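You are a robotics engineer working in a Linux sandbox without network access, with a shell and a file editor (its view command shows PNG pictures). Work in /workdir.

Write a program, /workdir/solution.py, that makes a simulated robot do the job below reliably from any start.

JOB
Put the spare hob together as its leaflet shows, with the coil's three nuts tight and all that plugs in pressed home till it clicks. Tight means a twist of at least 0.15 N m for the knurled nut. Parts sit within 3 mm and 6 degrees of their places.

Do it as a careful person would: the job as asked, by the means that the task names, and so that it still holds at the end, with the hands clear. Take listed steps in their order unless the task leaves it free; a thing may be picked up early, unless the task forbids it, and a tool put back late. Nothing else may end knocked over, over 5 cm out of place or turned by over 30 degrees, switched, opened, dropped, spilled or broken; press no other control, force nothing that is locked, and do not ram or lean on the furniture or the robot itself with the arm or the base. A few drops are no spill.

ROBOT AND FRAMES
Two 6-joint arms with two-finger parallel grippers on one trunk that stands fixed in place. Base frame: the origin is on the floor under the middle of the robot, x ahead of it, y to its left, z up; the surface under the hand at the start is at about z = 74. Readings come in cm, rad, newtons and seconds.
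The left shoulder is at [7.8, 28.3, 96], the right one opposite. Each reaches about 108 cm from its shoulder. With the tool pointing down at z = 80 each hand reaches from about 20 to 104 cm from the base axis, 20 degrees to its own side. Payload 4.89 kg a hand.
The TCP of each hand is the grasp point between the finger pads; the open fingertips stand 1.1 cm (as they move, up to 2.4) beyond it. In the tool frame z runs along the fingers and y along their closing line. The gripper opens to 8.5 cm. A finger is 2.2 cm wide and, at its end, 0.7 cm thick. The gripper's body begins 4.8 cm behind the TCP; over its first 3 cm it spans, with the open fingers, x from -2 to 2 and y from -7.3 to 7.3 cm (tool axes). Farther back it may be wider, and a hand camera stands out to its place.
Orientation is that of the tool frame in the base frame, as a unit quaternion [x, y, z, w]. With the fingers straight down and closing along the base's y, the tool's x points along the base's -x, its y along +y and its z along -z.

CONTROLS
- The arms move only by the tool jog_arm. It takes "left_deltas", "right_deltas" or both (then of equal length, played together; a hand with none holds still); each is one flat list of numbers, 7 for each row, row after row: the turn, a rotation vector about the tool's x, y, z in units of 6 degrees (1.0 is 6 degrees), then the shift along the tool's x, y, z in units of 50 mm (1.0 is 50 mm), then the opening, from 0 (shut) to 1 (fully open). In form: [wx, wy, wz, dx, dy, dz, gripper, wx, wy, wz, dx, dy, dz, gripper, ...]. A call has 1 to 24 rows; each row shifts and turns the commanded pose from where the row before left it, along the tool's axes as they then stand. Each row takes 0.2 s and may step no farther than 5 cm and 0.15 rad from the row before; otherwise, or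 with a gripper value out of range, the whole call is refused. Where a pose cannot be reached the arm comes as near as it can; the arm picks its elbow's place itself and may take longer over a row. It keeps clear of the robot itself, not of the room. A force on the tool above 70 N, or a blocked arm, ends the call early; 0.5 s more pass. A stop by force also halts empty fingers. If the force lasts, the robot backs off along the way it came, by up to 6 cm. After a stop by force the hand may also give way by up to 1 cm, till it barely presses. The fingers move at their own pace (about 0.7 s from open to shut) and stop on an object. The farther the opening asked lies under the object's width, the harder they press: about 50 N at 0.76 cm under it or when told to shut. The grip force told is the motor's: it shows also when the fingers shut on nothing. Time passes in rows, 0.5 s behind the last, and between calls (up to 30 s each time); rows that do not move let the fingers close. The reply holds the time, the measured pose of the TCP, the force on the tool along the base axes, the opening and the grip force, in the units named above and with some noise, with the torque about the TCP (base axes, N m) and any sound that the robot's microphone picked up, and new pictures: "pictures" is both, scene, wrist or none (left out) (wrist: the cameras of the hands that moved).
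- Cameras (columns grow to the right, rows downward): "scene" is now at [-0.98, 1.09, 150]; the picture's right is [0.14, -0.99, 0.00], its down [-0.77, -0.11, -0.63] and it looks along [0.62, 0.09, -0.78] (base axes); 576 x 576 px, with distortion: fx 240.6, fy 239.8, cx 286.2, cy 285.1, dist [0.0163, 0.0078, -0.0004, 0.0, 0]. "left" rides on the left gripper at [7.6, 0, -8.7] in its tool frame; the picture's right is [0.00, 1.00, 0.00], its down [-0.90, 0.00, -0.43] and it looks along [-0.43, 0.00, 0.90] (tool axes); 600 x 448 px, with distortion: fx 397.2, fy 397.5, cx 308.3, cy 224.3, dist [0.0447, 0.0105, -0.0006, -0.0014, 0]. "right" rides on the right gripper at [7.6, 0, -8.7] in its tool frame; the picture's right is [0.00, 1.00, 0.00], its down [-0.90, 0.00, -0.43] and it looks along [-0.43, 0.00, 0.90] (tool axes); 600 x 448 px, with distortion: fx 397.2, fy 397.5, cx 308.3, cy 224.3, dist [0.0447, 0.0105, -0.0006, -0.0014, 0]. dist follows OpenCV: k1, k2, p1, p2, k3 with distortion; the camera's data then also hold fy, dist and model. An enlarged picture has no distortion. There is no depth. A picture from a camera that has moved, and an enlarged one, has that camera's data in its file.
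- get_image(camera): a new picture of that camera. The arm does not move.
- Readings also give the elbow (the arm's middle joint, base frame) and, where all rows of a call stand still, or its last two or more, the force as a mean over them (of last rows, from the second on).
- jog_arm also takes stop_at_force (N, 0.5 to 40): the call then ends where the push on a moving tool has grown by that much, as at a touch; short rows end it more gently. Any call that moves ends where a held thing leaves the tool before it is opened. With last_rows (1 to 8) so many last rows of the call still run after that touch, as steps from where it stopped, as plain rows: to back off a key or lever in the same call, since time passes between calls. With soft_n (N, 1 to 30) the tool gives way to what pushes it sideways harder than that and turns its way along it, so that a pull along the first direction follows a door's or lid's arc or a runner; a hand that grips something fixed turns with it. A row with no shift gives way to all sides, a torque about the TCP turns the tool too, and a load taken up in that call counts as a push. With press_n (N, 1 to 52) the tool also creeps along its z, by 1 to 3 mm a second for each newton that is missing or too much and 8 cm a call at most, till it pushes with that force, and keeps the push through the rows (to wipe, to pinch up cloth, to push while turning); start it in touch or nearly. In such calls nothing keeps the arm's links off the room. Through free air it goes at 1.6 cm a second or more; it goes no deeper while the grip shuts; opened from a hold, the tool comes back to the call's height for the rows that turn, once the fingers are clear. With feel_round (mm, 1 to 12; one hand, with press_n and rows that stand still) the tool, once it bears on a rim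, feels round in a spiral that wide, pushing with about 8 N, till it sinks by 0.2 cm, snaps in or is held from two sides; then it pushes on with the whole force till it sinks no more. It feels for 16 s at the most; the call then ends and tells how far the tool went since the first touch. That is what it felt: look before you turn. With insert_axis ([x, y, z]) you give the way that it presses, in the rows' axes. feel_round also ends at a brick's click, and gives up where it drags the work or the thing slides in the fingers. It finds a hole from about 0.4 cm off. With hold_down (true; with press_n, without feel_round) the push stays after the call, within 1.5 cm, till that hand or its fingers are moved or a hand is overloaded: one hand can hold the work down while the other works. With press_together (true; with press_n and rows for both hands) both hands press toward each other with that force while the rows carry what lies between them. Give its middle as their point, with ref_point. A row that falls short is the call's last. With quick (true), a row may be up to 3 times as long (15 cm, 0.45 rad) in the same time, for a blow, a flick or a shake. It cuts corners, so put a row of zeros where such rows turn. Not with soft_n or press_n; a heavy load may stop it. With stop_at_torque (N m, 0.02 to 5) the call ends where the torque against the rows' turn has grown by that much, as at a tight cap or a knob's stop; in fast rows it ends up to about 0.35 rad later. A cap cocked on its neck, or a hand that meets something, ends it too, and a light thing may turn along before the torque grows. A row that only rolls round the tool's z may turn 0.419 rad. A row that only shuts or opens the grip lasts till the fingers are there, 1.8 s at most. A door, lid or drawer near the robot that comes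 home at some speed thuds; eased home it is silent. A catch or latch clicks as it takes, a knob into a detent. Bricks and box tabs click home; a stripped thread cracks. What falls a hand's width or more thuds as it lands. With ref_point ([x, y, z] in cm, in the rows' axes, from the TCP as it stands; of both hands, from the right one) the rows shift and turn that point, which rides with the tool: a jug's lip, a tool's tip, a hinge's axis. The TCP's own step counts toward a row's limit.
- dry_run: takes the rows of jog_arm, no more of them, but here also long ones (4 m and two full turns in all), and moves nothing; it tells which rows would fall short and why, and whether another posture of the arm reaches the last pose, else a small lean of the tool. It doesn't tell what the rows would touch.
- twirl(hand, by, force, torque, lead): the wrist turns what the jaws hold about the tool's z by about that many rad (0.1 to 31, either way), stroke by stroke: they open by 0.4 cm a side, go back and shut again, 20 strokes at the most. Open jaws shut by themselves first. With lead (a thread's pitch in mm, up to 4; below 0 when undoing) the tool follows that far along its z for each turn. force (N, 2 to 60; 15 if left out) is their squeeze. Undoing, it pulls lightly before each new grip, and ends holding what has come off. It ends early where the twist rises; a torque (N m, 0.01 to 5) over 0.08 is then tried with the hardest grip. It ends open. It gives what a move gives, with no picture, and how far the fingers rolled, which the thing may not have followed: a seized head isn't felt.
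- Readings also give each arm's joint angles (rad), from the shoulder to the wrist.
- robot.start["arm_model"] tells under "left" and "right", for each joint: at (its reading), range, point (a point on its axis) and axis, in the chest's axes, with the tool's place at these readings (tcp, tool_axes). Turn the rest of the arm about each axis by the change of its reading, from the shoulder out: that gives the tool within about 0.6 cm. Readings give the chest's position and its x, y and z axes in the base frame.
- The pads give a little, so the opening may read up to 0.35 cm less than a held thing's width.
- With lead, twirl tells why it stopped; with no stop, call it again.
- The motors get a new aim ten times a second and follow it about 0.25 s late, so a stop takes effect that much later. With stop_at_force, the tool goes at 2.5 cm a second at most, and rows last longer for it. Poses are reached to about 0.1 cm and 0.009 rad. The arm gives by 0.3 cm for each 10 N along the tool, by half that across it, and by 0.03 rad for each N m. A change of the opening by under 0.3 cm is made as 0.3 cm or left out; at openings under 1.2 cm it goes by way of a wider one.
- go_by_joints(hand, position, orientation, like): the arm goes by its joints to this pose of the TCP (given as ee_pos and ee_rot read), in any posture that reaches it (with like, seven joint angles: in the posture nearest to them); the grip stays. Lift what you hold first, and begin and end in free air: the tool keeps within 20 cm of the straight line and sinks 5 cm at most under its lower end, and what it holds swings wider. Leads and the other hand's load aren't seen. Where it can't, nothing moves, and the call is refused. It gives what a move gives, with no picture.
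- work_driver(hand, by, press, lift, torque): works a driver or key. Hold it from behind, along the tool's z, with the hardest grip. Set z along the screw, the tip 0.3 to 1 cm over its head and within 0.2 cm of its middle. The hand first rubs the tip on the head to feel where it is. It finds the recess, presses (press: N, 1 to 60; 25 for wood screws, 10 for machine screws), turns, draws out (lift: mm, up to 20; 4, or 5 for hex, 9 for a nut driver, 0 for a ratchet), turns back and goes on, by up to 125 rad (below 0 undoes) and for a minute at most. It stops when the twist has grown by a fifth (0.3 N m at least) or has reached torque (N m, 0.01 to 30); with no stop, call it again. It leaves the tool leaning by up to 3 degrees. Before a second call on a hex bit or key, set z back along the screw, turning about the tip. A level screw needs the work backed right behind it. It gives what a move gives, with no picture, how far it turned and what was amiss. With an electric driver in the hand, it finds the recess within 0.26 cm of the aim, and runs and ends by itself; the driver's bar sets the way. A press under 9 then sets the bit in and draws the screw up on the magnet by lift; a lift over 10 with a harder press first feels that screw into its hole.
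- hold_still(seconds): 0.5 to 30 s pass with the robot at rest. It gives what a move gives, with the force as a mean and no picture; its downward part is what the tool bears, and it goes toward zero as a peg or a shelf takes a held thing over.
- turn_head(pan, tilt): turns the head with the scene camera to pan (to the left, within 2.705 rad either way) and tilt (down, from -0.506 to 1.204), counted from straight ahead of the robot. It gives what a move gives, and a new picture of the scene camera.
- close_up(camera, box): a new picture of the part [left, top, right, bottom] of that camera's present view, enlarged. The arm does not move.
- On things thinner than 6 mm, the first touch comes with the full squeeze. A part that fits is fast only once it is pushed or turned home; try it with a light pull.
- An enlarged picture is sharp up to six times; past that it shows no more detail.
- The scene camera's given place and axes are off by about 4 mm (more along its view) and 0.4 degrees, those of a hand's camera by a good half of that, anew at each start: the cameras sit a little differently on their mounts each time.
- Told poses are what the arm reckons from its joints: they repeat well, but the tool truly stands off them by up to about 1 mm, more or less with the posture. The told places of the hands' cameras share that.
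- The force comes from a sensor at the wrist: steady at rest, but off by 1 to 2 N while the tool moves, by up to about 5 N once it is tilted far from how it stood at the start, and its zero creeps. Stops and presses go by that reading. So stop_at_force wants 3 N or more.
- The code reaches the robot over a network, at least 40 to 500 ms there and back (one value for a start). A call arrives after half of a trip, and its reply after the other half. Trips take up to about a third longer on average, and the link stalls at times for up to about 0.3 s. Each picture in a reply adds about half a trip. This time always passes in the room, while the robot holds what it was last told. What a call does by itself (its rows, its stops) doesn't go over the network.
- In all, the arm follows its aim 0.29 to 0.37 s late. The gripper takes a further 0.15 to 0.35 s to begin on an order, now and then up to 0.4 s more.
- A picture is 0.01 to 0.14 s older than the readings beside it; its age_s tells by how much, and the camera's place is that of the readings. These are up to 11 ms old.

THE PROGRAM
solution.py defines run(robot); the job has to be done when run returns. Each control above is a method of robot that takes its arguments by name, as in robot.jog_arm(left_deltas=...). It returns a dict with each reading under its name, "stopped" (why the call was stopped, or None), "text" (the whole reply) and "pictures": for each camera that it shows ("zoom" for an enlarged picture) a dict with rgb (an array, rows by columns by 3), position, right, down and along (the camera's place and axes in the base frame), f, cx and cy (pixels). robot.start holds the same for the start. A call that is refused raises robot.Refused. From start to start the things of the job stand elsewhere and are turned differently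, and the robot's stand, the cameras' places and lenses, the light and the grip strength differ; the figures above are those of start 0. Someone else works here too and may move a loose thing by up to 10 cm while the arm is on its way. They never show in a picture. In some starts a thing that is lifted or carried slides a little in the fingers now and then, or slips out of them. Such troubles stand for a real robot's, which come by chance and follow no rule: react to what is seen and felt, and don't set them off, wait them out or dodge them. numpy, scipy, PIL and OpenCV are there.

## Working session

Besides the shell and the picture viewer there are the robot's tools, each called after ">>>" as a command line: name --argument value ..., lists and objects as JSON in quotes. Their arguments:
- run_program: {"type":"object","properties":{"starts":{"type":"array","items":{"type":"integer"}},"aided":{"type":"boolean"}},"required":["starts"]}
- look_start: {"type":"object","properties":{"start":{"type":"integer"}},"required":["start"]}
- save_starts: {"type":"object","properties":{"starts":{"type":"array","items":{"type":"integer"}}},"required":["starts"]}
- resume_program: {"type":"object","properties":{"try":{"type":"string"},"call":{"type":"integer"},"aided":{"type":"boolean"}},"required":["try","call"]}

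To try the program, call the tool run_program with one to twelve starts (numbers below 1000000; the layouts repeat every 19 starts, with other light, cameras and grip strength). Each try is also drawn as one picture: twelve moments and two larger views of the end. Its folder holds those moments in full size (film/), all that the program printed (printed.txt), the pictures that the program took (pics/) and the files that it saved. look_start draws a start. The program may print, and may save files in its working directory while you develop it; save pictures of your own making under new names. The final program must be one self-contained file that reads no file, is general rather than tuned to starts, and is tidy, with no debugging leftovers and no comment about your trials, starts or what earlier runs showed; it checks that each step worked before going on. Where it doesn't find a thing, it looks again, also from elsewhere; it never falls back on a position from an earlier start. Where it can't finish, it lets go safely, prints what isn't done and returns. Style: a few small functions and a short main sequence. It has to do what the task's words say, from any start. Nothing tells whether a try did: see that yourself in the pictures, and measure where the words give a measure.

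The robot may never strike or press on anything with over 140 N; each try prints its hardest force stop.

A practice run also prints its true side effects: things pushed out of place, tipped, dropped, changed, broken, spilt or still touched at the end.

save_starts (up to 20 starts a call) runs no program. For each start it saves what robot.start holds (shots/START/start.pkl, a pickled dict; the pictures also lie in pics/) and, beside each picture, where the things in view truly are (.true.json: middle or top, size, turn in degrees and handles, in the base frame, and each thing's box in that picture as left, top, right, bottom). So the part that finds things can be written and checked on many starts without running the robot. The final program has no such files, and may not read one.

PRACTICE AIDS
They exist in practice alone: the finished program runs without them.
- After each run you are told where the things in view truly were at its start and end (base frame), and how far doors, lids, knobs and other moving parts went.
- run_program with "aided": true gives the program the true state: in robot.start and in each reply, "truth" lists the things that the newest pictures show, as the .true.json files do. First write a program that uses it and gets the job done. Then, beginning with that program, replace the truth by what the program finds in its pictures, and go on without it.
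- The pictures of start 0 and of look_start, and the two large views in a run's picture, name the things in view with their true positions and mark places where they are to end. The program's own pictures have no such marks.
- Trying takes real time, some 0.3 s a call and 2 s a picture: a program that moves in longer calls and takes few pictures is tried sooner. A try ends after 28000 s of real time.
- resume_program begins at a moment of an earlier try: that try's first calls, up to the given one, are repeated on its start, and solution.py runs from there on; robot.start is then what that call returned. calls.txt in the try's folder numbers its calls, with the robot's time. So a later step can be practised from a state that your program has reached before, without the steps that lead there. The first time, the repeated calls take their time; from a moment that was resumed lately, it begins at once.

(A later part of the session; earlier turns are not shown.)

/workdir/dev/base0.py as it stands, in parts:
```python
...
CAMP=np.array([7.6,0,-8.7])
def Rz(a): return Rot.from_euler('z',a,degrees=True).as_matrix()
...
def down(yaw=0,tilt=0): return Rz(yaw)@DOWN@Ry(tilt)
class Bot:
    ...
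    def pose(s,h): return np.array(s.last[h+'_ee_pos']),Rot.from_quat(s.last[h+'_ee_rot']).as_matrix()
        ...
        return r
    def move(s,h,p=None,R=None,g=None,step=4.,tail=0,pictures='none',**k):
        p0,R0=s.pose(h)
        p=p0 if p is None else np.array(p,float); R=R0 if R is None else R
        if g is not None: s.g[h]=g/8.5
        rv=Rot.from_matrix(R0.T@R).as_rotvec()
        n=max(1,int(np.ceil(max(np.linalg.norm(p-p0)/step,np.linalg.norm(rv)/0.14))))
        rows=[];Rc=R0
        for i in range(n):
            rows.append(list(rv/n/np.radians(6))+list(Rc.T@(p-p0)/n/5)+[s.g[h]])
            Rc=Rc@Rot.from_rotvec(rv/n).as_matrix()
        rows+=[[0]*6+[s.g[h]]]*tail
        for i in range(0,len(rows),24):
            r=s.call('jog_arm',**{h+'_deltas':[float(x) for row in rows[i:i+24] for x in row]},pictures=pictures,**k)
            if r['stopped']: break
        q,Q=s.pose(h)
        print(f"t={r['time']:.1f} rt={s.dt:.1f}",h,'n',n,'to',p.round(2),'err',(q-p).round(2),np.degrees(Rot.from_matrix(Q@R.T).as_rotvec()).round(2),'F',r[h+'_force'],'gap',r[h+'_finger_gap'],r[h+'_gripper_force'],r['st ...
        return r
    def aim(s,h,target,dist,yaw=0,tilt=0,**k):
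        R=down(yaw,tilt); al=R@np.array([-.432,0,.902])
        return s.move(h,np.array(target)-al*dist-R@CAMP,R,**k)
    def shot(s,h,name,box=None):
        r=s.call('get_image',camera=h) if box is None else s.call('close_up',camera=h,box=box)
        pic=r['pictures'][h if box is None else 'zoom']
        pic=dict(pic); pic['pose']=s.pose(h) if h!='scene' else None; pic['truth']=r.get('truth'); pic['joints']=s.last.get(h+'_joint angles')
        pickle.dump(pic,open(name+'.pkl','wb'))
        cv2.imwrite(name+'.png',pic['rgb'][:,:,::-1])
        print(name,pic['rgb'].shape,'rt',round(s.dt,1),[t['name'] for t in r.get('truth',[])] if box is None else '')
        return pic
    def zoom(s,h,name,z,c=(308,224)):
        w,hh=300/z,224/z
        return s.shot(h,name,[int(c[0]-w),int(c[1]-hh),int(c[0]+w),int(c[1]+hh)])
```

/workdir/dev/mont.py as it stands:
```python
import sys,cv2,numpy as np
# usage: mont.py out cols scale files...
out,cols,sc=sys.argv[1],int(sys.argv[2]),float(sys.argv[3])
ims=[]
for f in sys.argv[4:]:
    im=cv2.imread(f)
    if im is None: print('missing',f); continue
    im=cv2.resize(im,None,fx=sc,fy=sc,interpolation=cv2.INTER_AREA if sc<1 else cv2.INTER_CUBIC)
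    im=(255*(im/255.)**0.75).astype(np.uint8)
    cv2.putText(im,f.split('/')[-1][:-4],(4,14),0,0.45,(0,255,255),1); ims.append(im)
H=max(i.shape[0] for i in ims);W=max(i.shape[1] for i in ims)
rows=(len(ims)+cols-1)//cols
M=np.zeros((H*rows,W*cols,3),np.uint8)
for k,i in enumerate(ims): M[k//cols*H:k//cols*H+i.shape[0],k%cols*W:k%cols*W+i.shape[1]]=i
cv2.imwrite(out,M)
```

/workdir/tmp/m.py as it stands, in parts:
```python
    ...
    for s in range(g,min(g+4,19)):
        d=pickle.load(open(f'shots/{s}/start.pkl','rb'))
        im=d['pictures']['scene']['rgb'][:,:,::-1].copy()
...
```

View /workdir/tmp/a.png

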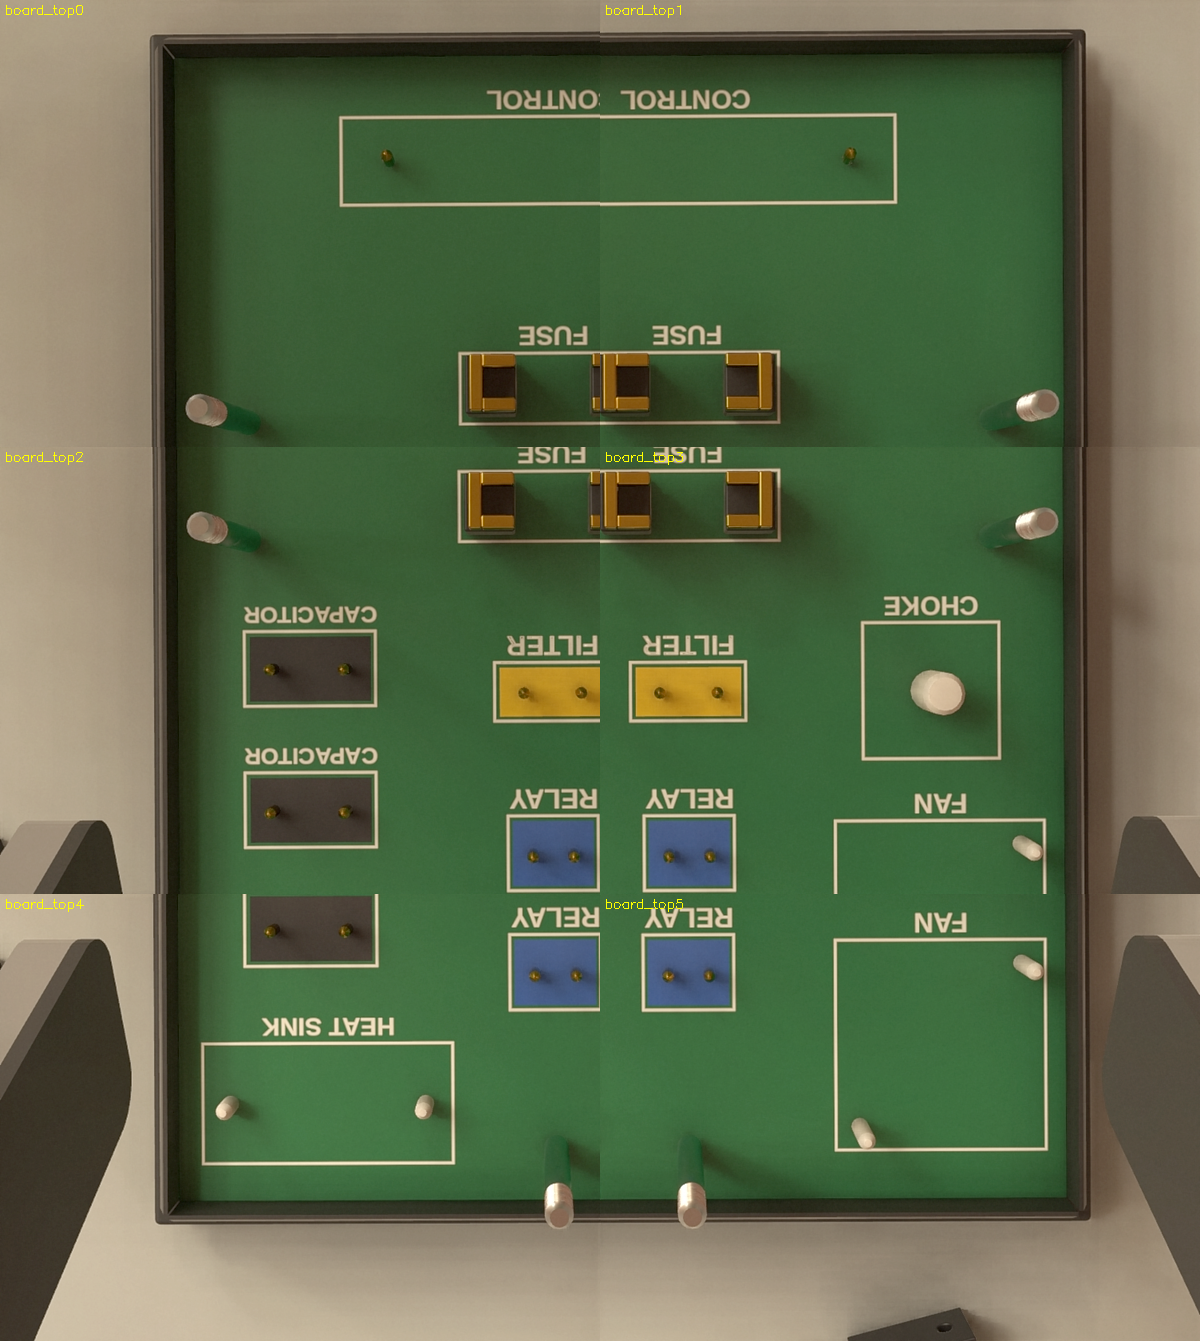

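View /workdir/tmp/b.png

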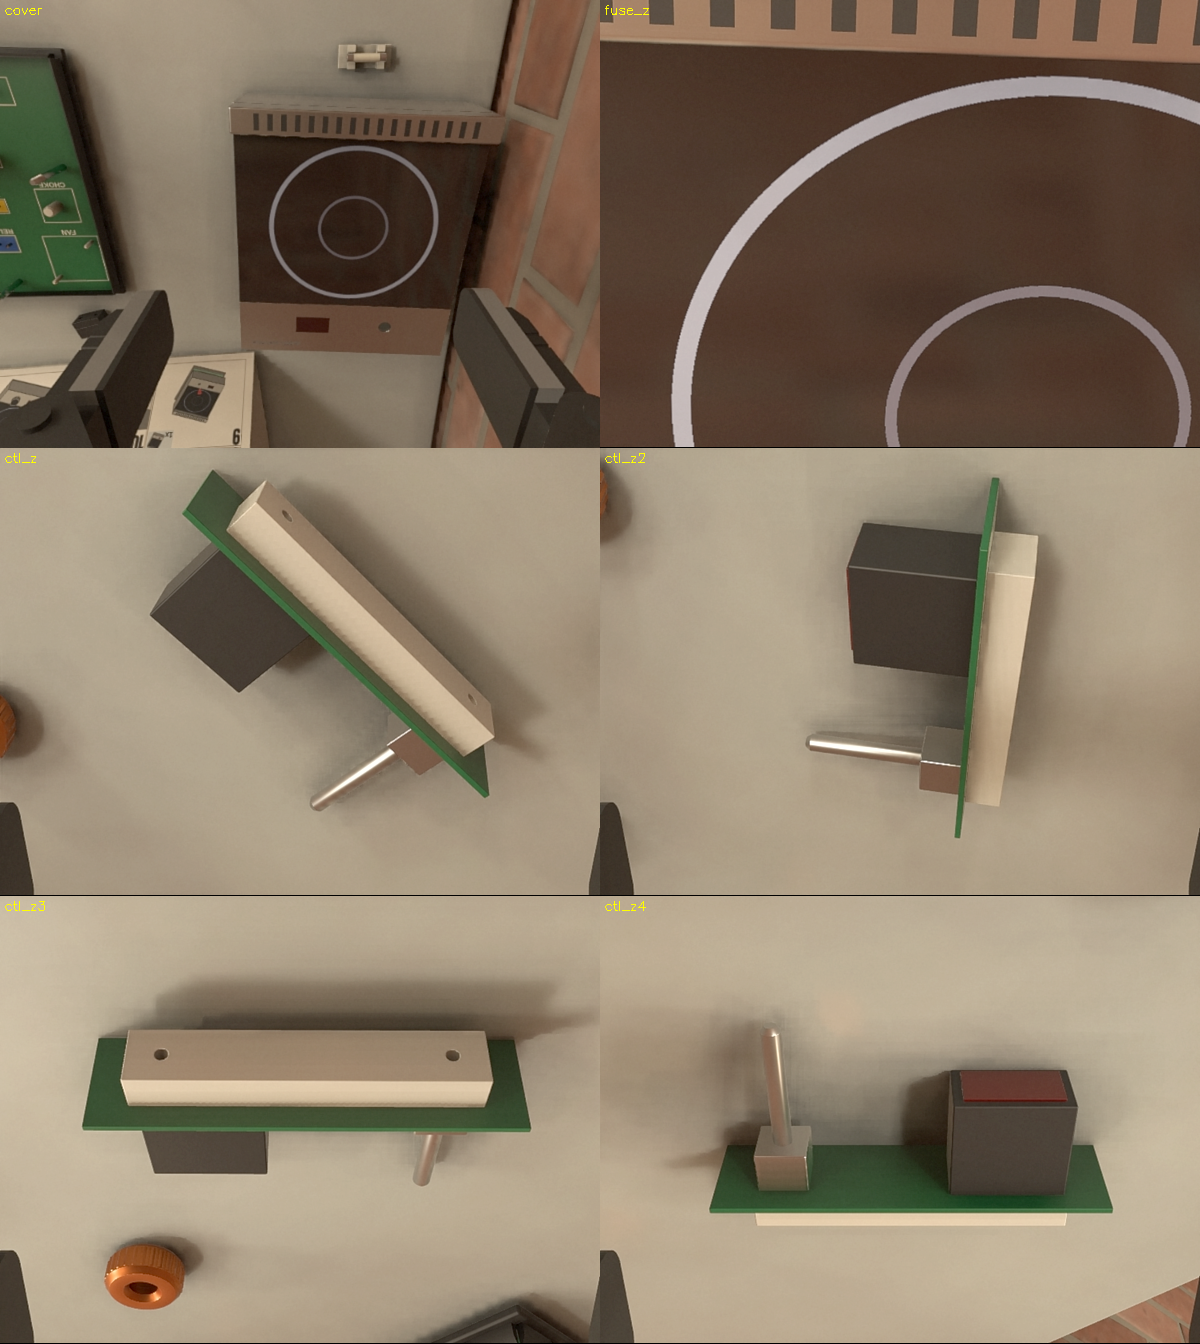

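View /workdir/tmp/c.png

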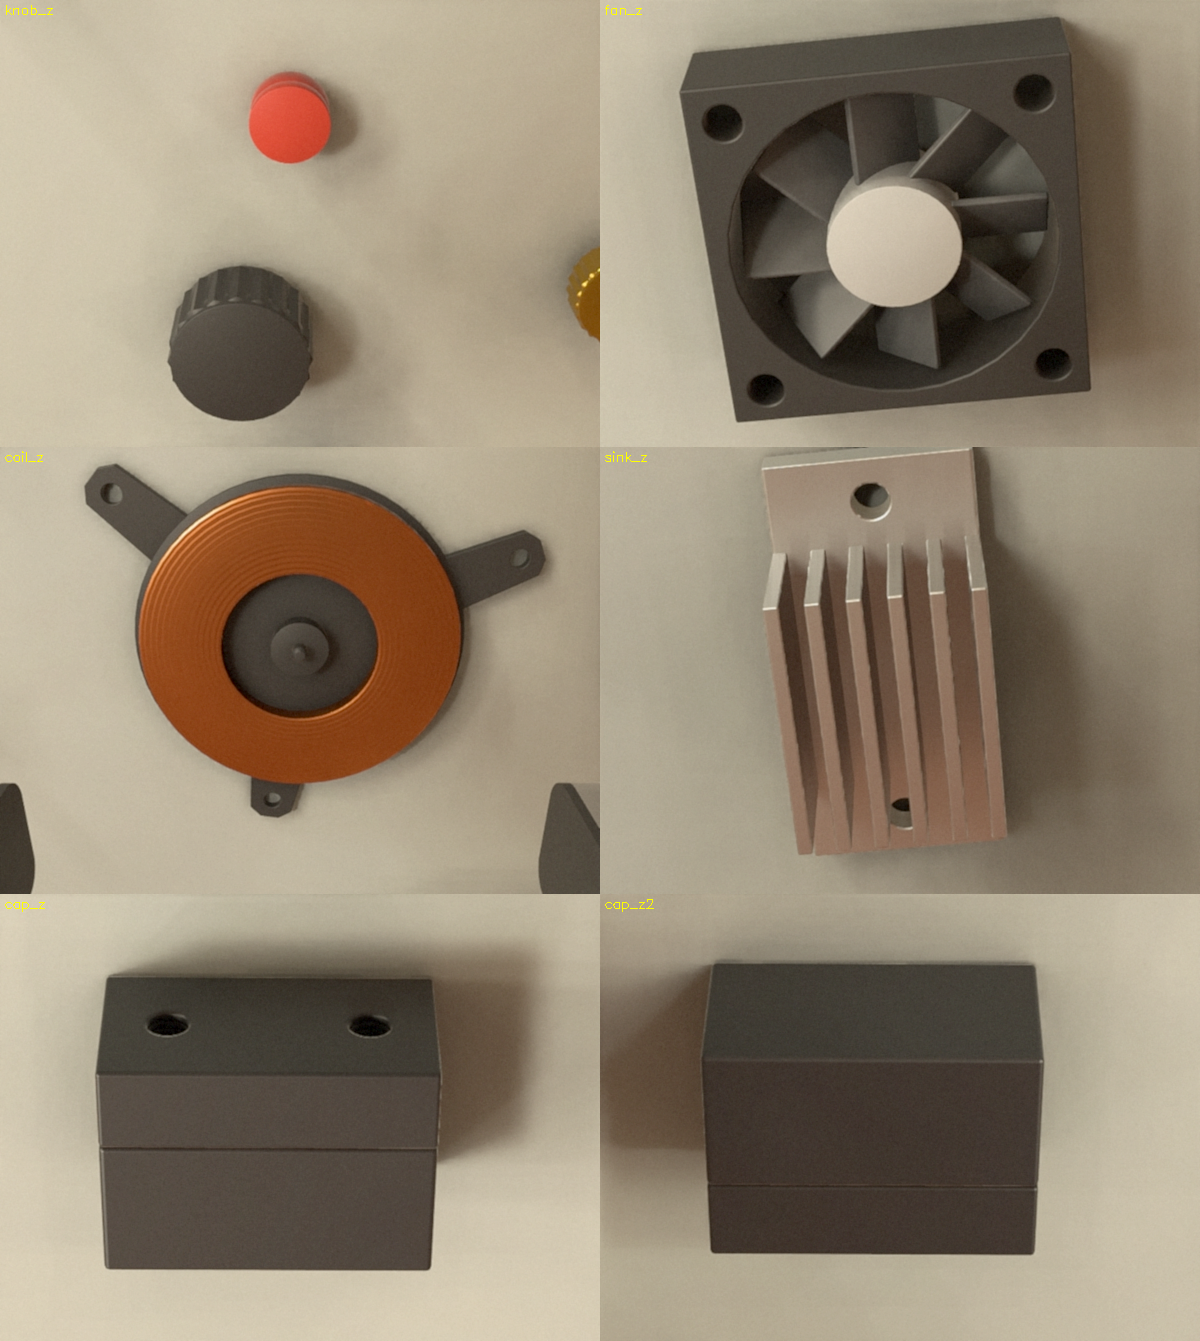

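```bash
cd /workdir; cat > dev/cam0.py <<'E'
import numpy as np, cv2, pickle
def proj(pic,P):
    P=np.atleast_2d(P)-pic['position']
    x=P@pic['right']/(P@pic['along']); y=P@pic['down']/(P@pic['along'])
    d=pic.get('dist')
    if d is not None:
        k1,k2,p1,p2,k3=d; r2=x*x+y*y; k=1+k1*r2+k2*r2*r2
        x,y=x*k+2*p1*x*y+p2*(r2+2*x*x), y*k+p1*(r2+2*y*y)+2*p2*x*y
    return np.c_[pic['cx']+pic['f']*x,pic['cy']+pic.get('fy',pic['f'])*y]
def ortho(pic,x0,x1,y0,y1,z,s):
    xs=np.arange(x1,x0,-1/s); ys=np.arange(y1,y0,-1/s)
    X,Y=np.meshgrid(xs,ys,indexing='ij')
    uv=proj(pic,np.c_[X.ravel(),Y.ravel(),np.full(X.size,z)]).reshape(*X.shape,2).astype(np.float32)
    return cv2.remap(pic['rgb'],uv[...,0],uv[...,1],cv2.INTER_CUBIC)
E
cat > tmp/o.py <<'E'
import sys; sys.path.insert(0,'dev')
from cam0 import *
ims=[]
for s in range(19):
    d=pickle.load(open(f'shots/{s}/start.pkl','rb'))
    im=ortho(d['pictures']['scene'],20,130,-60,80,74,2.5)
    f=im.astype(int); m=((f[...,1]>f[...,0]*1.5)&(f[...,1]>f[...,2]*1.2)&(f[...,1]>25)).astype(np.uint8)
    m=cv2.morphologyEx(m,cv2.MORPH_CLOSE,np.ones((7,7),np.uint8))
    c=max(cv2.findContours(m,cv2.RETR_EXTERNAL,cv2.CHAIN_APPROX_NONE)[0],key=cv2.contourArea)
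    (u,v),wh,a=cv2.minAreaRect(c); x,y=130-v/2.5,80-u/2.5
    print(s,round(x,1),round(y,1),np.round(np.array(wh)/2.5,1),round(a,1),'far corner from left base',round(np.hypot(x+9.5-6,y-7-42),1))
    im=(255*(im[:,:,::-1]/255.)**.75).astype(np.uint8)
    for yy in(60,): cv2.line(im,(int((80-yy)*2.5),0),(int((80-yy)*2.5),30),(0,255,255),1)
    cv2.putText(im,str(s),(310,265),0,.6,(0,255,255),2); ims.append(im)
ims.append(ims[0]*0)
cv2.imwrite('tmp/a.png',np.vstack([np.hstack(ims[i:i+4]) for i in range(0,20,4)]))
E
python3 tmp/o.py
```

```text
0 73.6 14.0 [22.4 18.4] 90.0 far corner from left base 84.7
1 89.7 14.2 [22.2 18.9] 88.4 far corner from left base 99.5
2 79.2 13.4 [22.4 18.8] 90.0 far corner from left base 90.0
3 69.6 14.2 [18.8 22.4] -0.0 far corner from left base 81.0
4 78.2 13.6 [22.  18.4] 90.0 far corner from left base 89.0
5 68.8 12.6 [18.8 22.4] 0.0 far corner from left base 80.9
6 79.4 13.8 [22.8 18.8] 90.0 far corner from left base 90.1
7 78.2 14.0 [22.  19.2] 90.0 far corner from left base 88.9
8 84.2 24.2 [22.8 18.8] 90.0 far corner from left base 91.1
9 84.2 14.6 [22.8 18.8] 90.0 far corner from left base 94.2
10 79.2 13.6 [22.4 18.4] 90.0 far corner from left base 90.0
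11 74.6 13.0 [22.8 18.8] 90.0 far corner from left base 86.0
12 69.0 13.6 [22.  18.4] 90.0 far corner from left base 80.7
13 80.2 13.4 [22.8 18.8] 90.0 far corner from left base 91.0
14 73.4 18.2 [22. 18.] 90.0 far corner from left base 82.8
15 83.8 17.6 [18.4 22.8] 0.0 far corner from left base 92.8
16 68.1 12.8 [18.4 22.2] 1.6 far corner from left base 80.2
17 73.2 29.0 [21.6 18. ] 90.0 far corner from left base 79.3
18 89.6 13.6 [22.4 18.4] 90.0 far corner from left base 99.6
```

View /workdir/tmp/a.png

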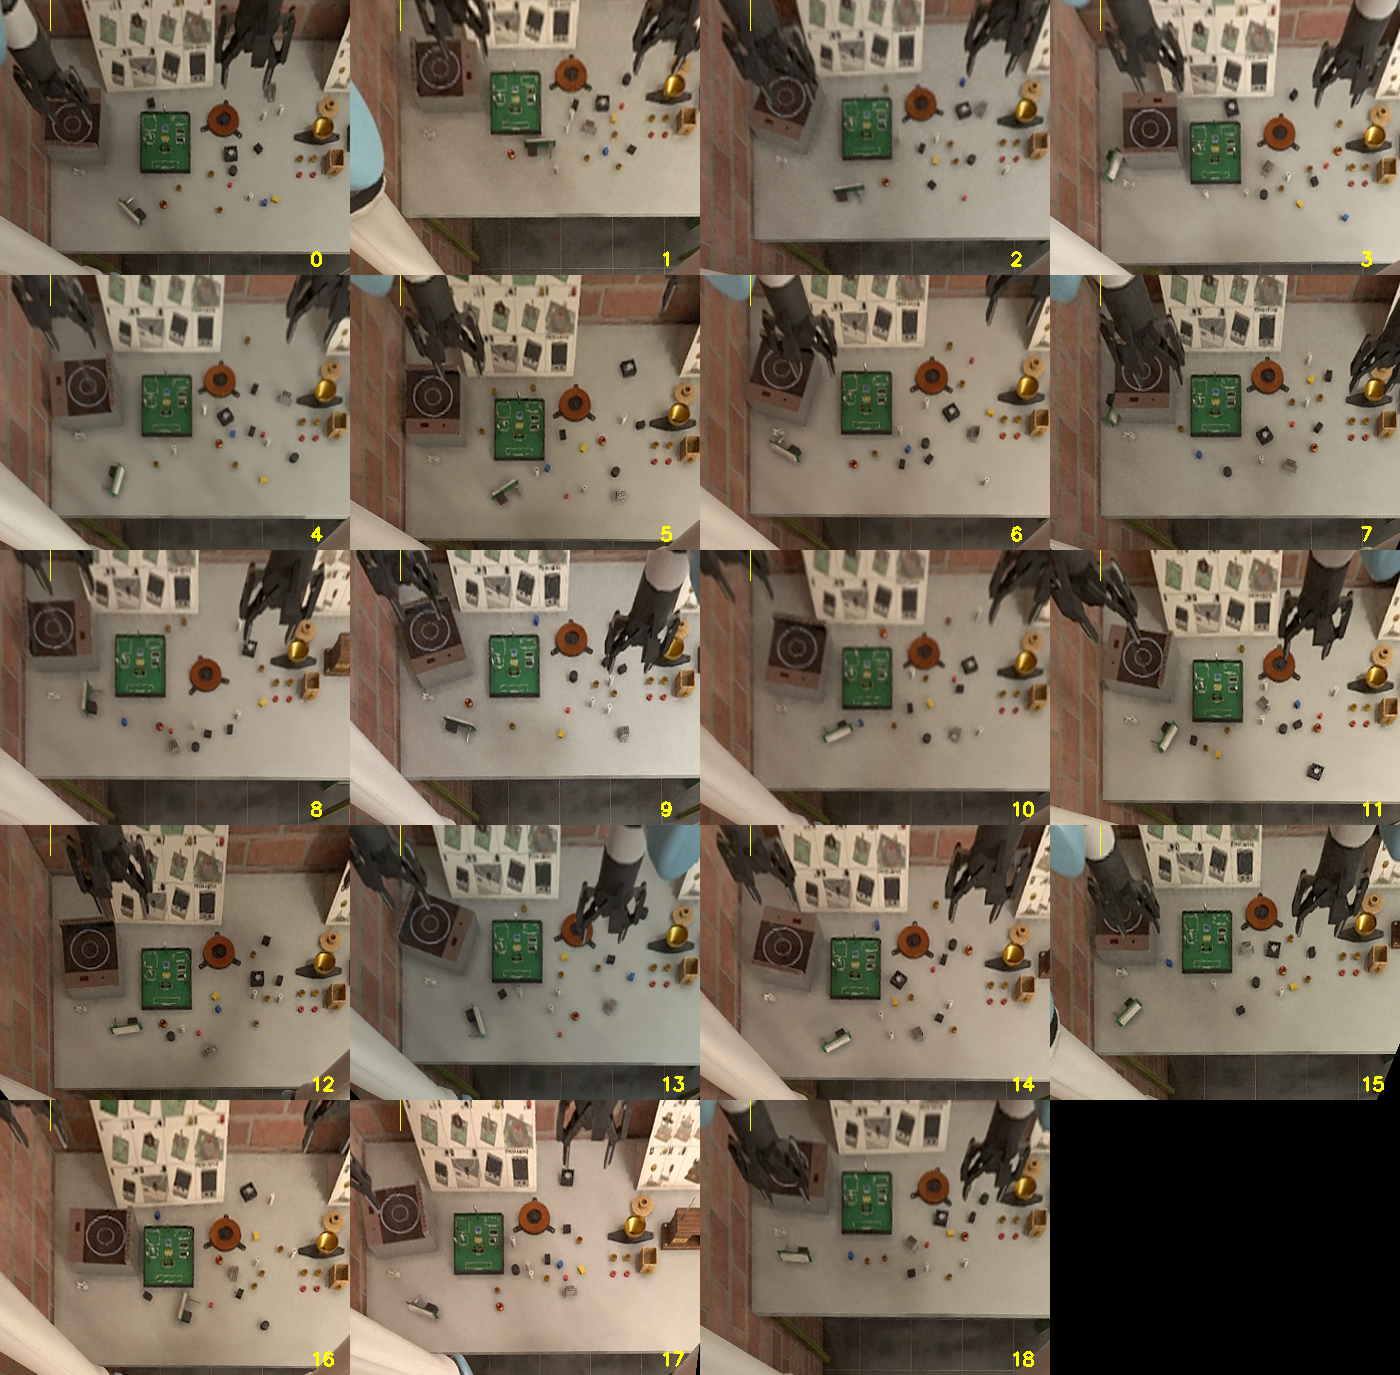

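```bash
cd /workdir
cat > dev/kin0.py <<'E'
def arm(h,p,R):
    s=1 if h=='left' else -1
    W=np.array(p,float)-24.18*R[:,2]-[6,42*s,96]
    r2=W[0]**2+W[1]**2-13.4**2
    if r2<0: return None
    hd=np.arctan2(W[1],W[0])+s*np.arctan2(13.4,np.sqrt(r2))
    u=np.array([np.cos(hd),np.sin(hd),0]); n=np.array([-u[1],u[0],0])
    a=np.cross(R[:,2],n); a/=np.linalg.norm(a)
    w2=W-10.03*a; w1=w2+12.7*s*n
    r,z=w1@u,w1[2]; c=(r*r+z*z-42.5**2-39.2**2)/(2*42.5*39.2)
    if c>1: return None
    q3=np.arccos(c); q2=np.arctan2(r,z)-np.arctan2(39.2*np.sin(q3),42.5+39.2*c)
    q4=q2+q3+np.arctan2(a[2],a@u)
    q5=np.arccos(-s*R[:,2]@n)
    q6=s*np.arctan2(-a@R[:,1],-a@R[:,0])
    return np.array([-s*hd,q2,0,q3,q4,q5,q6]),w1+[6,42*s,96]
E
cat dev/base0.py dev/kin0.py > tmp/k.py; cat >> tmp/k.py <<'E'
import glob
for f in ['board_top','leaf','cover','ctl_z2','ctl_z3','ctl_z4','cap_z','cap_z2','filt_z']:
    d=pickle.load(open(f'runs/003_start0/{f}.pkl','rb')); h='right' if f[:3] in('cap','fil') else 'left'
    q,w=arm(h,*d['pose']); print(f,q.round(3),d['joints'],w.round(1))
d=pickle.load(open(f'runs/003_start0/cover.pkl','rb'))
for u,v in[(507,0),(497,100),(440,380),(434,440)]:
    x,y=cv2.undistortPoints(np.array([[[u,v]]],float),np.array([[d['f'],0,d['cx']],[0,d['fy'],d['cy']],[0,0,1]]),d['dist'])[0,0]
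    r=d['along']+x*d['right']+y*d['down']; print(d['position']+r*(74-d['position'][2])/r[2])
print({k:v for k,v in pickle.load(open(f'runs/003_start0/cap_z.pkl','rb')).items() if k not in('rgb','truth')})
E
python3 tmp/k.py; grep -h "left_.*\|t=" runs/003_start0/printed.txt >/dev/null
```

```text
board_top [0.191 0.982 0.    0.582 1.124 1.487 0.17 ] [0.19, 0.983, 0.0, 0.583, 1.126, 1.487, 0.169] [ 79.1  27.2 119.9]
leaf [0.231 0.413 0.    1.573 2.584 1.707 0.191] [0.23, 0.414, 0.0, 1.573, 2.583, 1.705, 0.192] [ 57.4  29.2 119.1]
cover [-0.24   0.275  0.     1.569  1.836  1.573 -0.246] [-0.239, 0.274, 0.0, 1.569, 1.836, 1.573, -0.246] [ 54.1  53.  126.3]
ctl_z2 [0.44  0.056 0.    2.388 2.57  1.9   1.203] [0.442, 0.056, 0.0, 2.388, 2.569, 1.901, 1.203] [ 30.6  29.6 108.4]
ctl_z3 [-0.294 -0.251  0.     2.66   2.576  1.261 -1.051] [-0.295, -0.251, 0.0, 2.66, 2.574, 1.26, -1.054] [ 21.2  45.9 108. ]
ctl_z4 [0.276 0.371 0.    1.829 1.89  1.748 2.657] [0.276, 0.374, 0.0, 1.826, 1.888, 1.749, 2.656] [ 51.1  28.5 112.5]
cap_z [0.185 0.528 0.    1.714 2.333 1.724 1.049] [0.185, 0.529, 0.0, 1.712, 2.332, 1.724, 1.049] [ 57.1 -31.7 108.3]
cap_z2 [-0.018  0.629  0.     1.471  1.983  1.437 -2.295] [-0.017, 0.628, 0.0, 1.47, 1.983, 1.438, -2.295] [ 64.8 -42.4 110.6]
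filt_z [0.118 0.088 0.    2.361 2.589 1.671 0.602] [0.119, 0.087, 0.0, 2.36, 2.588, 1.67, 0.602] [ 34.5 -37.9 108.2]
[56.87726859 58.9850629  74.        ]
[64.45204168 59.81910078 74.        ]
[97.99832773 59.26153265 74.        ]
[108.75441947  59.78130559  74.        ]
{'position': array([ 61.52, -13.83,  92.66]), 'right': array([0.7649, 0.644 , 0.0043]), 'down': array([ 0.521 , -0.6227,  0.5838]), 'along': array([ 0.3787, -0.4444, -0.8119]), 'f': 2367.3, 'cx': 301.6, 'cy': 228.1, 'age_s': 0.016, 'pose': (array([ 67.39, -20.63,  85.45]), array([[-0.63395574,  0.76460738,  0.11608477],
       [ 0.75293948,  0.64448926, -0.13310046],
       [-0.17658498,  0.00302501, -0.98428075]])), 'joints': [0.185, 0.529, 0.0, 1.712, 2.332, 1.724, 1.049]}
```

```bash
cd /workdir; cat dev/base0.py dev/kin0.py > solution.py; cat >> solution.py <<'E'
def ok(h,target,dist,yaw,tilt):
    R=down(yaw,tilt); al=R@np.array([-.432,0,.902]); p=np.array(target)-al*dist-R@CAMP
    a=arm(h,p,R)
    good=a is not None and a[0][3]>.2 and a[1][1]<51.5 and abs(a[0][6])<3 and p[0]<98
    if not good: print('skip',h,target,dist,yaw,tilt,a)
    return good
def views(b,h,name,target,dist,z,yt):
    for i,(yaw,tilt) in enumerate(yt):
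        if not ok(h,target,dist,yaw,tilt): continue
        p,R=b.pose(h); y0=np.degrees(np.arctan2(-R[0,1],R[1,1]))
        if abs(y0-yaw)>170: b.move(h,None,down((y0+yaw)/2))
        b.aim(h,target,dist,yaw,tilt,tail=2)
        b.zoom(h,f'{name}_{i}',z) if z>1 else b.shot(h,f'{name}_{i}')
def run(robot):
    b=Bot(robot)
    b.move('right',[55,-30,107])
    b.move('left',[55,25,105])
    B=[73.6,14,75]
    views(b,'left','cal',B,27,1.0001,[(0,0),(60,0),(120,0),(150,10),(90,15),(0,20),(-60,0),(-120,0),(-90,-15),(0,-15)])
    views(b,'left','clip',[70,14,76],22,5,[(0,25),(0,-25),(80,-25),(-80,-25)])
    views(b,'left','near',[67,14,76],24,1.5,[(0,-25),(60,-25)])
    views(b,'left','far',[80,14,76],24,1.5,[(0,-25),(-60,-25),(60,-25),(0,15)])
    views(b,'left','choke',[47.6,14.1,74.7],20,6,[(0,25),(0,-25),(90,-25)])
    views(b,'left','nut',[45.5,-8.3,74.7],20,6,[(0,25),(0,-25),(90,-25)])
    views(b,'left','ctl',[45.6,25.2,75],24,2.5,[(-45,-30),(0,0),(45,25),(135,-30),(90,0)])
    b.move('left',[55,25,100],down(60))
    views(b,'left','fuse',[60.8,47.8,75],24,5,[(90,-5),(90,-30),(50,-20),(130,-20),(20,-30)])
    b.move('left',[55,25,105],down(60))
    views(b,'left','cover',[76,46.7,79],36,1.2,[(90,-10),(60,-20),(120,-20),(30,-30),(90,-35)])
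    b.move('left',[55,25,105],down(60))
    views(b,'left','ridge',[65,40,80],26,4,[(90,-35),(45,-30),(130,-30)])
    b.move('left',[50,25,95],down(0))
    b.move('right',[50,-15,92],Rz(90)@down(0,-50))
    b.zoom('right','hand0',1.5)
    b.move('left',[50,25,95],down(90),g=3,tail=4)
    b.zoom('right','hand1',1.5)
    b.zoom('right','hand2',4)
    b.move('left',[50,35,105],down(0),g=8.5)
    b.move('right',[50,-15,100],down(0))
    views(b,'right','rcal',B,30,1.0001,[(40,0),(90,0),(0,0),(130,0),(40,-20)])
    views(b,'right','coil',[82.4,-9.9,75],26,1.8,[(0,25),(0,-30),(90,-20),(-60,-20)])
    views(b,'right','boss',[82.4,-9.9,75],22,6,[(0,-30),(90,-20)])
    views(b,'right','sink',[92.6,-28.7,75],22,3.5,[(0,20),(0,-25),(70,-25),(-60,-25)])
    views(b,'right','fan',[67.8,-12.7,75],22,4,[(0,25),(0,-25)])
    views(b,'right','knob',[61.2,-13.8,75],22,5,[(0,25),(0,-25),(90,-25)])
    views(b,'right','red',[55.5,-12.3,75],22,6,[(0,25),(0,-25),(90,-25)])
    views(b,'right','spacer',[50.2,-20.1,75.4],22,6,[(0,25),(0,-25)])
    views(b,'right','relay',[48.4,-26.1,75],22,6,[(0,25),(0,-25),(90,-25)])
    views(b,'right','filt',[49.8,-30.4,75],22,6,[(0,25),(-28,-25),(90,-25)])
    views(b,'right','mill',[63,-44,75],26,2.5,[(0,25),(0,-20)])
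    b.move('right',[55,-30,107],down())
    # pull the near rim
    b.move('left',[62.4,14,85],down(90),g=2.5)
    b.zoom('left','rim0',1.0001)
E
```

```text
(no output)
```

>>> run_program --starts '[0]'

```text
start 0: the program crashed; ended at 6 s after 4 calls; force stops 0; side effects: none; picture: runs/004_start0/film.png
truly, at the start (base frame, cm): fan middle [67.8, -12.7, 74.7], turned 96.0 degrees; heat sink middle [92.6, -28.7, 75.2], turned -175.0 degrees; copper choke middle [47.6, 14.1, 74.7], turned -77.0 degrees; copper coil middle [82.4, -9.9, 74.9], turned -99.0 degrees; white spacer middle [50.2, -20.1, 75.4], turned -115.0 degrees; white spacer middle [84.5, -32.2, 75.4], turned -63.0 degrees; white spacer middle [82.5, -25.7, 75.4], turned 78.0 degrees; glass-topped cover middle [75.9, 46.7, 77.7], turned 87.0 degrees; black capacitor middle [87.8, 19.0, 74.8], turned 105.0 degrees; black capacitor middle [69.9, -23.6, 74.8], turned 40.0 degrees; blue relay middle [48.4, -26.1, 74.9], turned -9.0 degrees; yellow filter middle [49.8, -30.4, 74.6], turned 62.0 degrees; fuse middle [60.8, 47.8, 75.2], turned -90.0 degrees; control board middle [45.6, 25.2, 75.2], turned 45.0 degrees; knurled nut middle [59.7, -5.0, 74.7], turned -84.0 degrees; knurled nut middle [45.5, -8.3, 74.7], turned -143.0 degrees
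truly, at the end (base frame, cm): fan middle [67.8, -12.7, 74.7], turned 96.0 degrees; heat sink middle [92.6, -28.7, 75.2], turned -175.0 degrees; copper choke middle [47.6, 14.1, 74.7], turned -77.0 degrees; copper coil middle [82.4, -9.9, 74.9], turned -99.0 degrees; white spacer middle [50.2, -20.1, 75.4], turned -115.0 degrees; white spacer middle [84.5, -32.2, 75.4], turned -63.0 degrees; white spacer middle [82.5, -25.7, 75.4], turned 78.0 degrees; glass-topped cover middle [75.9, 46.7, 77.7], turned 87.0 degrees; black capacitor middle [87.8, 19.0, 74.8], turned 105.0 degrees; black capacitor middle [69.9, -23.6, 74.8], turned 40.0 degrees; blue relay middle [48.4, -26.1, 74.9], turned -9.0 degrees; yellow filter middle [49.8, -30.4, 74.6], turned 62.0 degrees; fuse middle [60.8, 47.8, 75.2], turned -90.0 degrees; control board middle [45.6, 25.2, 75.2], turned 45.0 degrees; knurled nut middle [59.7, -5.0, 74.7], turned -84.0 degrees; knurled nut middle [45.5, -8.3, 74.7], turned -143.0 degrees
t=1.9 rt=1.0 right n 5 to [ 55. -30. 107.] err [-0.01  0.02 -0.02] [ 0.11 -0.    0.  ] F [-0.5, 0.6, 0.5] gap 8.53 0.0 None
t=3.3 rt=0.7 left n 3 to [ 55.  25. 105.] err [-0.05  0.    0.04] [ 0.23 -0.11  0.11] F [0.3, 0.8, -0.4] gap 8.53 0.0 None
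t=5.7 rt=1.2 left n 6 to [69.54 14.   90.65] err [-0.06 -0.04 -0.12] [-0.23  0.34  0.  ] F [0.3, -0.2, 0.7] gap 8.53 0.0 None
Traceback (most recent call last):
  File "solution.py", line 84, in run
    views(b,'left','cal',B,27,1.0001,[(0,0),(60,0),(120,0),(150,10),(90,15),(0,20),(-60,0),(-120,0),(-90,-15),(0,-15)])
    ~~~~~^^^^^^^^^^^^^^^^^^^^^^^^^^^^^^^^^^^^^^^^^^^^^^^^^^^^^^^^^^^^^^^^^^^^^^^^^^^^^^^^^^^^^^^^^^^^^^^^^^^^^^^^^^^^^^
  File "solution.py", line 78, in views
    b.zoom(h,f'{name}_{i}',z) if z>1 else b.shot(h,f'{name}_{i}')
    ~~~~~~^^^^^^^^^^^^^^^^^^^
  File "solution.py", line 49, in zoom
    return s.shot(h,name,[int(c[0]-w),int(c[1]-hh),int(c[0]+w),int(c[1]+hh)])
           ~~~~~~^^^^^^^^^^^^^^^^^^^^^^^^^^^^^^^^^^^^^^^^^^^^^^^^^^^^^^^^^^^^
  File "solution.py", line 40, in shot
    r=s.call('get_image',camera=h) if box is None else s.call('close_up',camera=h,box=box)
                                                       ~~~~~~^^^^^^^^^^^^^^^^^^^^^^^^^^^^^
  File "solution.py", line 15, in call
    r=getattr(s.r,name)(**k)
Refused: 607 is not a number from 0 to 600
```

```bash
cd /workdir; python3 - <<'E'
for f in ['dev/base0.py','solution.py']:
    s=open(f).read()
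    s=s.replace("        w,hh=300/z,224/z\n","        w,hh=300/z,224/z; c=(min(max(c[0],w),600-w),min(max(c[1],hh),448-hh))\n")
    open(f,'w').write(s)
E
```

```text
(no output)
```

>>> run_program --starts '[0]' --aided true

```text
start 0: the program ran to its end; ended at 283 s after 164 calls; force stops 0; side effects: none; picture: runs/005_start0/film.png
truly, at the start (base frame, cm): fan middle [67.8, -12.7, 74.7], turned 96.0 degrees; heat sink middle [92.6, -28.7, 75.2], turned -175.0 degrees; copper choke middle [47.6, 14.1, 74.7], turned -77.0 degrees; copper coil middle [82.4, -9.9, 74.9], turned -99.0 degrees; white spacer middle [50.2, -20.1, 75.4], turned -115.0 degrees; white spacer middle [84.5, -32.2, 75.4], turned -63.0 degrees; white spacer middle [82.5, -25.7, 75.4], turned 78.0 degrees; glass-topped cover middle [75.9, 46.7, 77.7], turned 87.0 degrees; black capacitor middle [87.8, 19.0, 74.8], turned 105.0 degrees; black capacitor middle [69.9, -23.6, 74.8], turned 40.0 degrees; blue relay middle [48.4, -26.1, 74.9], turned -9.0 degrees; yellow filter middle [49.8, -30.4, 74.6], turned 62.0 degrees; fuse middle [60.8, 47.8, 75.2], turned -90.0 degrees; control board middle [45.6, 25.2, 75.2], turned 45.0 degrees; knurled nut middle [59.7, -5.0, 74.7], turned -84.0 degrees; knurled nut middle [45.5, -8.3, 74.7], turned -143.0 degrees
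truly, at the end (base frame, cm): fan middle [67.8, -12.7, 74.7], turned 96.0 degrees; heat sink middle [92.6, -28.7, 75.2], turned -175.0 degrees; copper choke middle [47.6, 14.1, 74.7], turned -77.0 degrees; copper coil middle [82.4, -9.9, 74.9], turned -99.0 degrees; white spacer middle [50.2, -20.1, 75.4], turned -115.0 degrees; white spacer middle [84.5, -32.2, 75.4], turned -63.0 degrees; white spacer middle [82.5, -25.7, 75.4], turned 78.0 degrees; glass-topped cover middle [75.9, 46.7, 77.7], turned 87.0 degrees; black capacitor middle [87.8, 19.0, 74.8], turned 105.0 degrees; black capacitor middle [69.9, -23.6, 74.8], turned 40.0 degrees; blue relay middle [48.4, -26.1, 74.9], turned -9.0 degrees; yellow filter middle [49.8, -30.4, 74.6], turned 62.0 degrees; fuse middle [60.8, 47.8, 75.2], turned -90.0 degrees; control board middle [45.6, 25.2, 75.2], turned 45.0 degrees; knurled nut middle [59.7, -5.0, 74.7], turned -84.0 degrees; knurled nut middle [45.5, -8.3, 74.7], turned -143.0 degrees
.3 ] err [-0.02  0.03  0.08] [-0.09 -0.25  0.03] F [-0.8, -0.1, -0.8] gap 8.53 0.0 None
knob_2 (447, 600, 3) rt 0.5 
t=235.6 rt=2.3 right n 13 to [ 58.48 -12.3   85.9 ] err [ 0.02 -0.01 -0.05] [-0.41  0.29 -0.26] F [-1.5, 1.7, 1.9] gap 8.53 0.1 None
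red_0 (447, 600, 3) rt 0.5 
t=238.5 rt=1.5 right n 7 to [ 49.06 -12.3   84.3 ] err [ 0.04  0.02 -0.02] [ 0.16  0.04 -0.2 ] F [0.0, 0.5, -1.8] gap 8.53 0.2 None
red_1 (447, 600, 3) rt 0.5 
t=242.3 rt=2.1 right n 12 to [ 55.5  -18.74  84.3 ] err [ 0.02 -0.03  0.03] [ 0.16 -0.26  0.44] F [-1.3, 0.3, -0.8] gap 8.53 0.1 None
red_2 (447, 600, 3) rt 0.7 
t=246.4 rt=2.2 right n 13 to [ 53.18 -20.1   86.3 ] err [-0.01  0.05 -0.03] [-0.31 -0.04  0.19] F [-1.6, 2.0, 1.7] gap 8.53 0.0 None
spacer_0 (447, 600, 3) rt 0.5 
t=249.2 rt=1.6 right n 7 to [ 43.76 -20.1   84.7 ] err [-0.05  0.1   0.04] [ 0.5   0.51 -0.12] F [0.3, 0.6, -1.5] gap 8.53 0.1 None
spacer_1 (447, 600, 3) rt 0.5 
t=252.1 rt=1.5 right n 7 to [ 51.38 -26.1   85.9 ] err [ 0.01 -0.08  0.11] [-0.02 -0.18 -0.11] F [-1.8, 1.7, 2.0] gap 8.53 0.1 None
relay_0 (447, 600, 3) rt 0.5 
t=254.9 rt=1.6 right n 7 to [ 41.96 -26.1   84.3 ] err [ 0.01  0.03 -0.12] [-0.2  -0.18 -0.16] F [0.0, 0.9, -1.4] gap 8.53 0.0 None
relay_1 (447, 600, 3) rt 0.5 
t=258.8 rt=2.2 right n 12 to [ 48.4  -32.54  84.3 ] err [-0.03  0.05  0.03] [ 0.07 -0.1   0.06] F [-0.6, 0.8, -1.4] gap 8.53 0.0 None
relay_2 (447, 600, 3) rt 0.5 
t=262.9 rt=2.2 right n 13 to [ 52.78 -30.4   85.9 ] err [-0.   -0.02 -0.03] [0.14 0.07 0.09] F [-1.5, 2.0, 1.6] gap 8.53 0.1 None
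filt_0 (447, 600, 3) rt 0.6 
t=265.9 rt=1.8 right n 8 to [ 44.12 -27.38  84.3 ] err [ 0.04 -0.03  0.  ] [-0.21 -0.07 -0.02] F [-0.2, 0.8, -0.8] gap 8.53 0.1 None
filt_1 (447, 600, 3) rt 0.6 
t=270.4 rt=2.6 right n 15 to [ 49.8  -36.84  84.3 ] err [-0.03  0.08 -0.01] [-0.01  0.3   0.15] F [-1.0, 0.8, -1.2] gap 8.53 0.0 None
filt_2 (447, 600, 3) rt 0.7 
t=274.4 rt=2.2 right n 13 to [ 65.94 -44.    89.9 ] err [-0.04 -0.09 -0.05] [-0.05 -0.18 -0.22] F [-2.4, 2.3, 1.7] gap 8.53 0.1 None
mill_0 (447, 600, 3) rt 0.5 
t=277.0 rt=1.5 right n 6 to [ 54.54 -44.    87.62] err [ 0.01 -0.02  0.04] [0.   0.08 0.  ] F [-0.1, 0.7, -2.0] gap 8.53 0.1 None
mill_1 (447, 600, 3) rt 0.6 
t=279.3 rt=1.3 right n 6 to [ 55. -30. 107.] err [-0.05  0.02  0.  ] [-0.23  0.23 -0.34] F [-0.5, 1.7, -0.8] gap 8.53 0.0 None
t=282.5 rt=2.0 left n 12 to [62.4 14.  85. ] err [-0.1  -0.07 -0.02] [ 0.16 -0.   -0.4 ] F [-0.3, 0.3, 1.0] gap 2.51 0.1 None
rim0 (447, 600, 3) rt 0.6
```

```bash
cd /workdir; R=runs/005_start0; grep -i "skip\|stopped" $R/printed.txt | cut -c1-200; python3 dev/mont.py tmp/a.png 3 0.8 $R/{fuse_0,fuse_1,fuse_2,clip_1,clip_2,clip_0,ridge_0,ridge_1,cover_0}.png; python3 dev/mont.py tmp/b.png 3 0.8 $R/{hand0,hand1,hand2,boss_0,coil_1,far_0,mill_1,nut_1,red_1}.png
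```

```text
skip left [60.8, 47.8, 75] 24 90 -5 (array([-0.24349987,  0.30806962,  0.        ,  1.95315423,  2.2823143 ,
skip right [82.4, -9.9, 75] 26 0 25 None
skip right [92.6, -28.7, 75] 22 0 20 None
missing runs/005_start0/fuse_0.png[ WARN:0@0.007] global loadsave.cpp:275 findDecoder imread_('runs/005_start0/fuse_0.png'): can't open/read file: check file path/integrity
```

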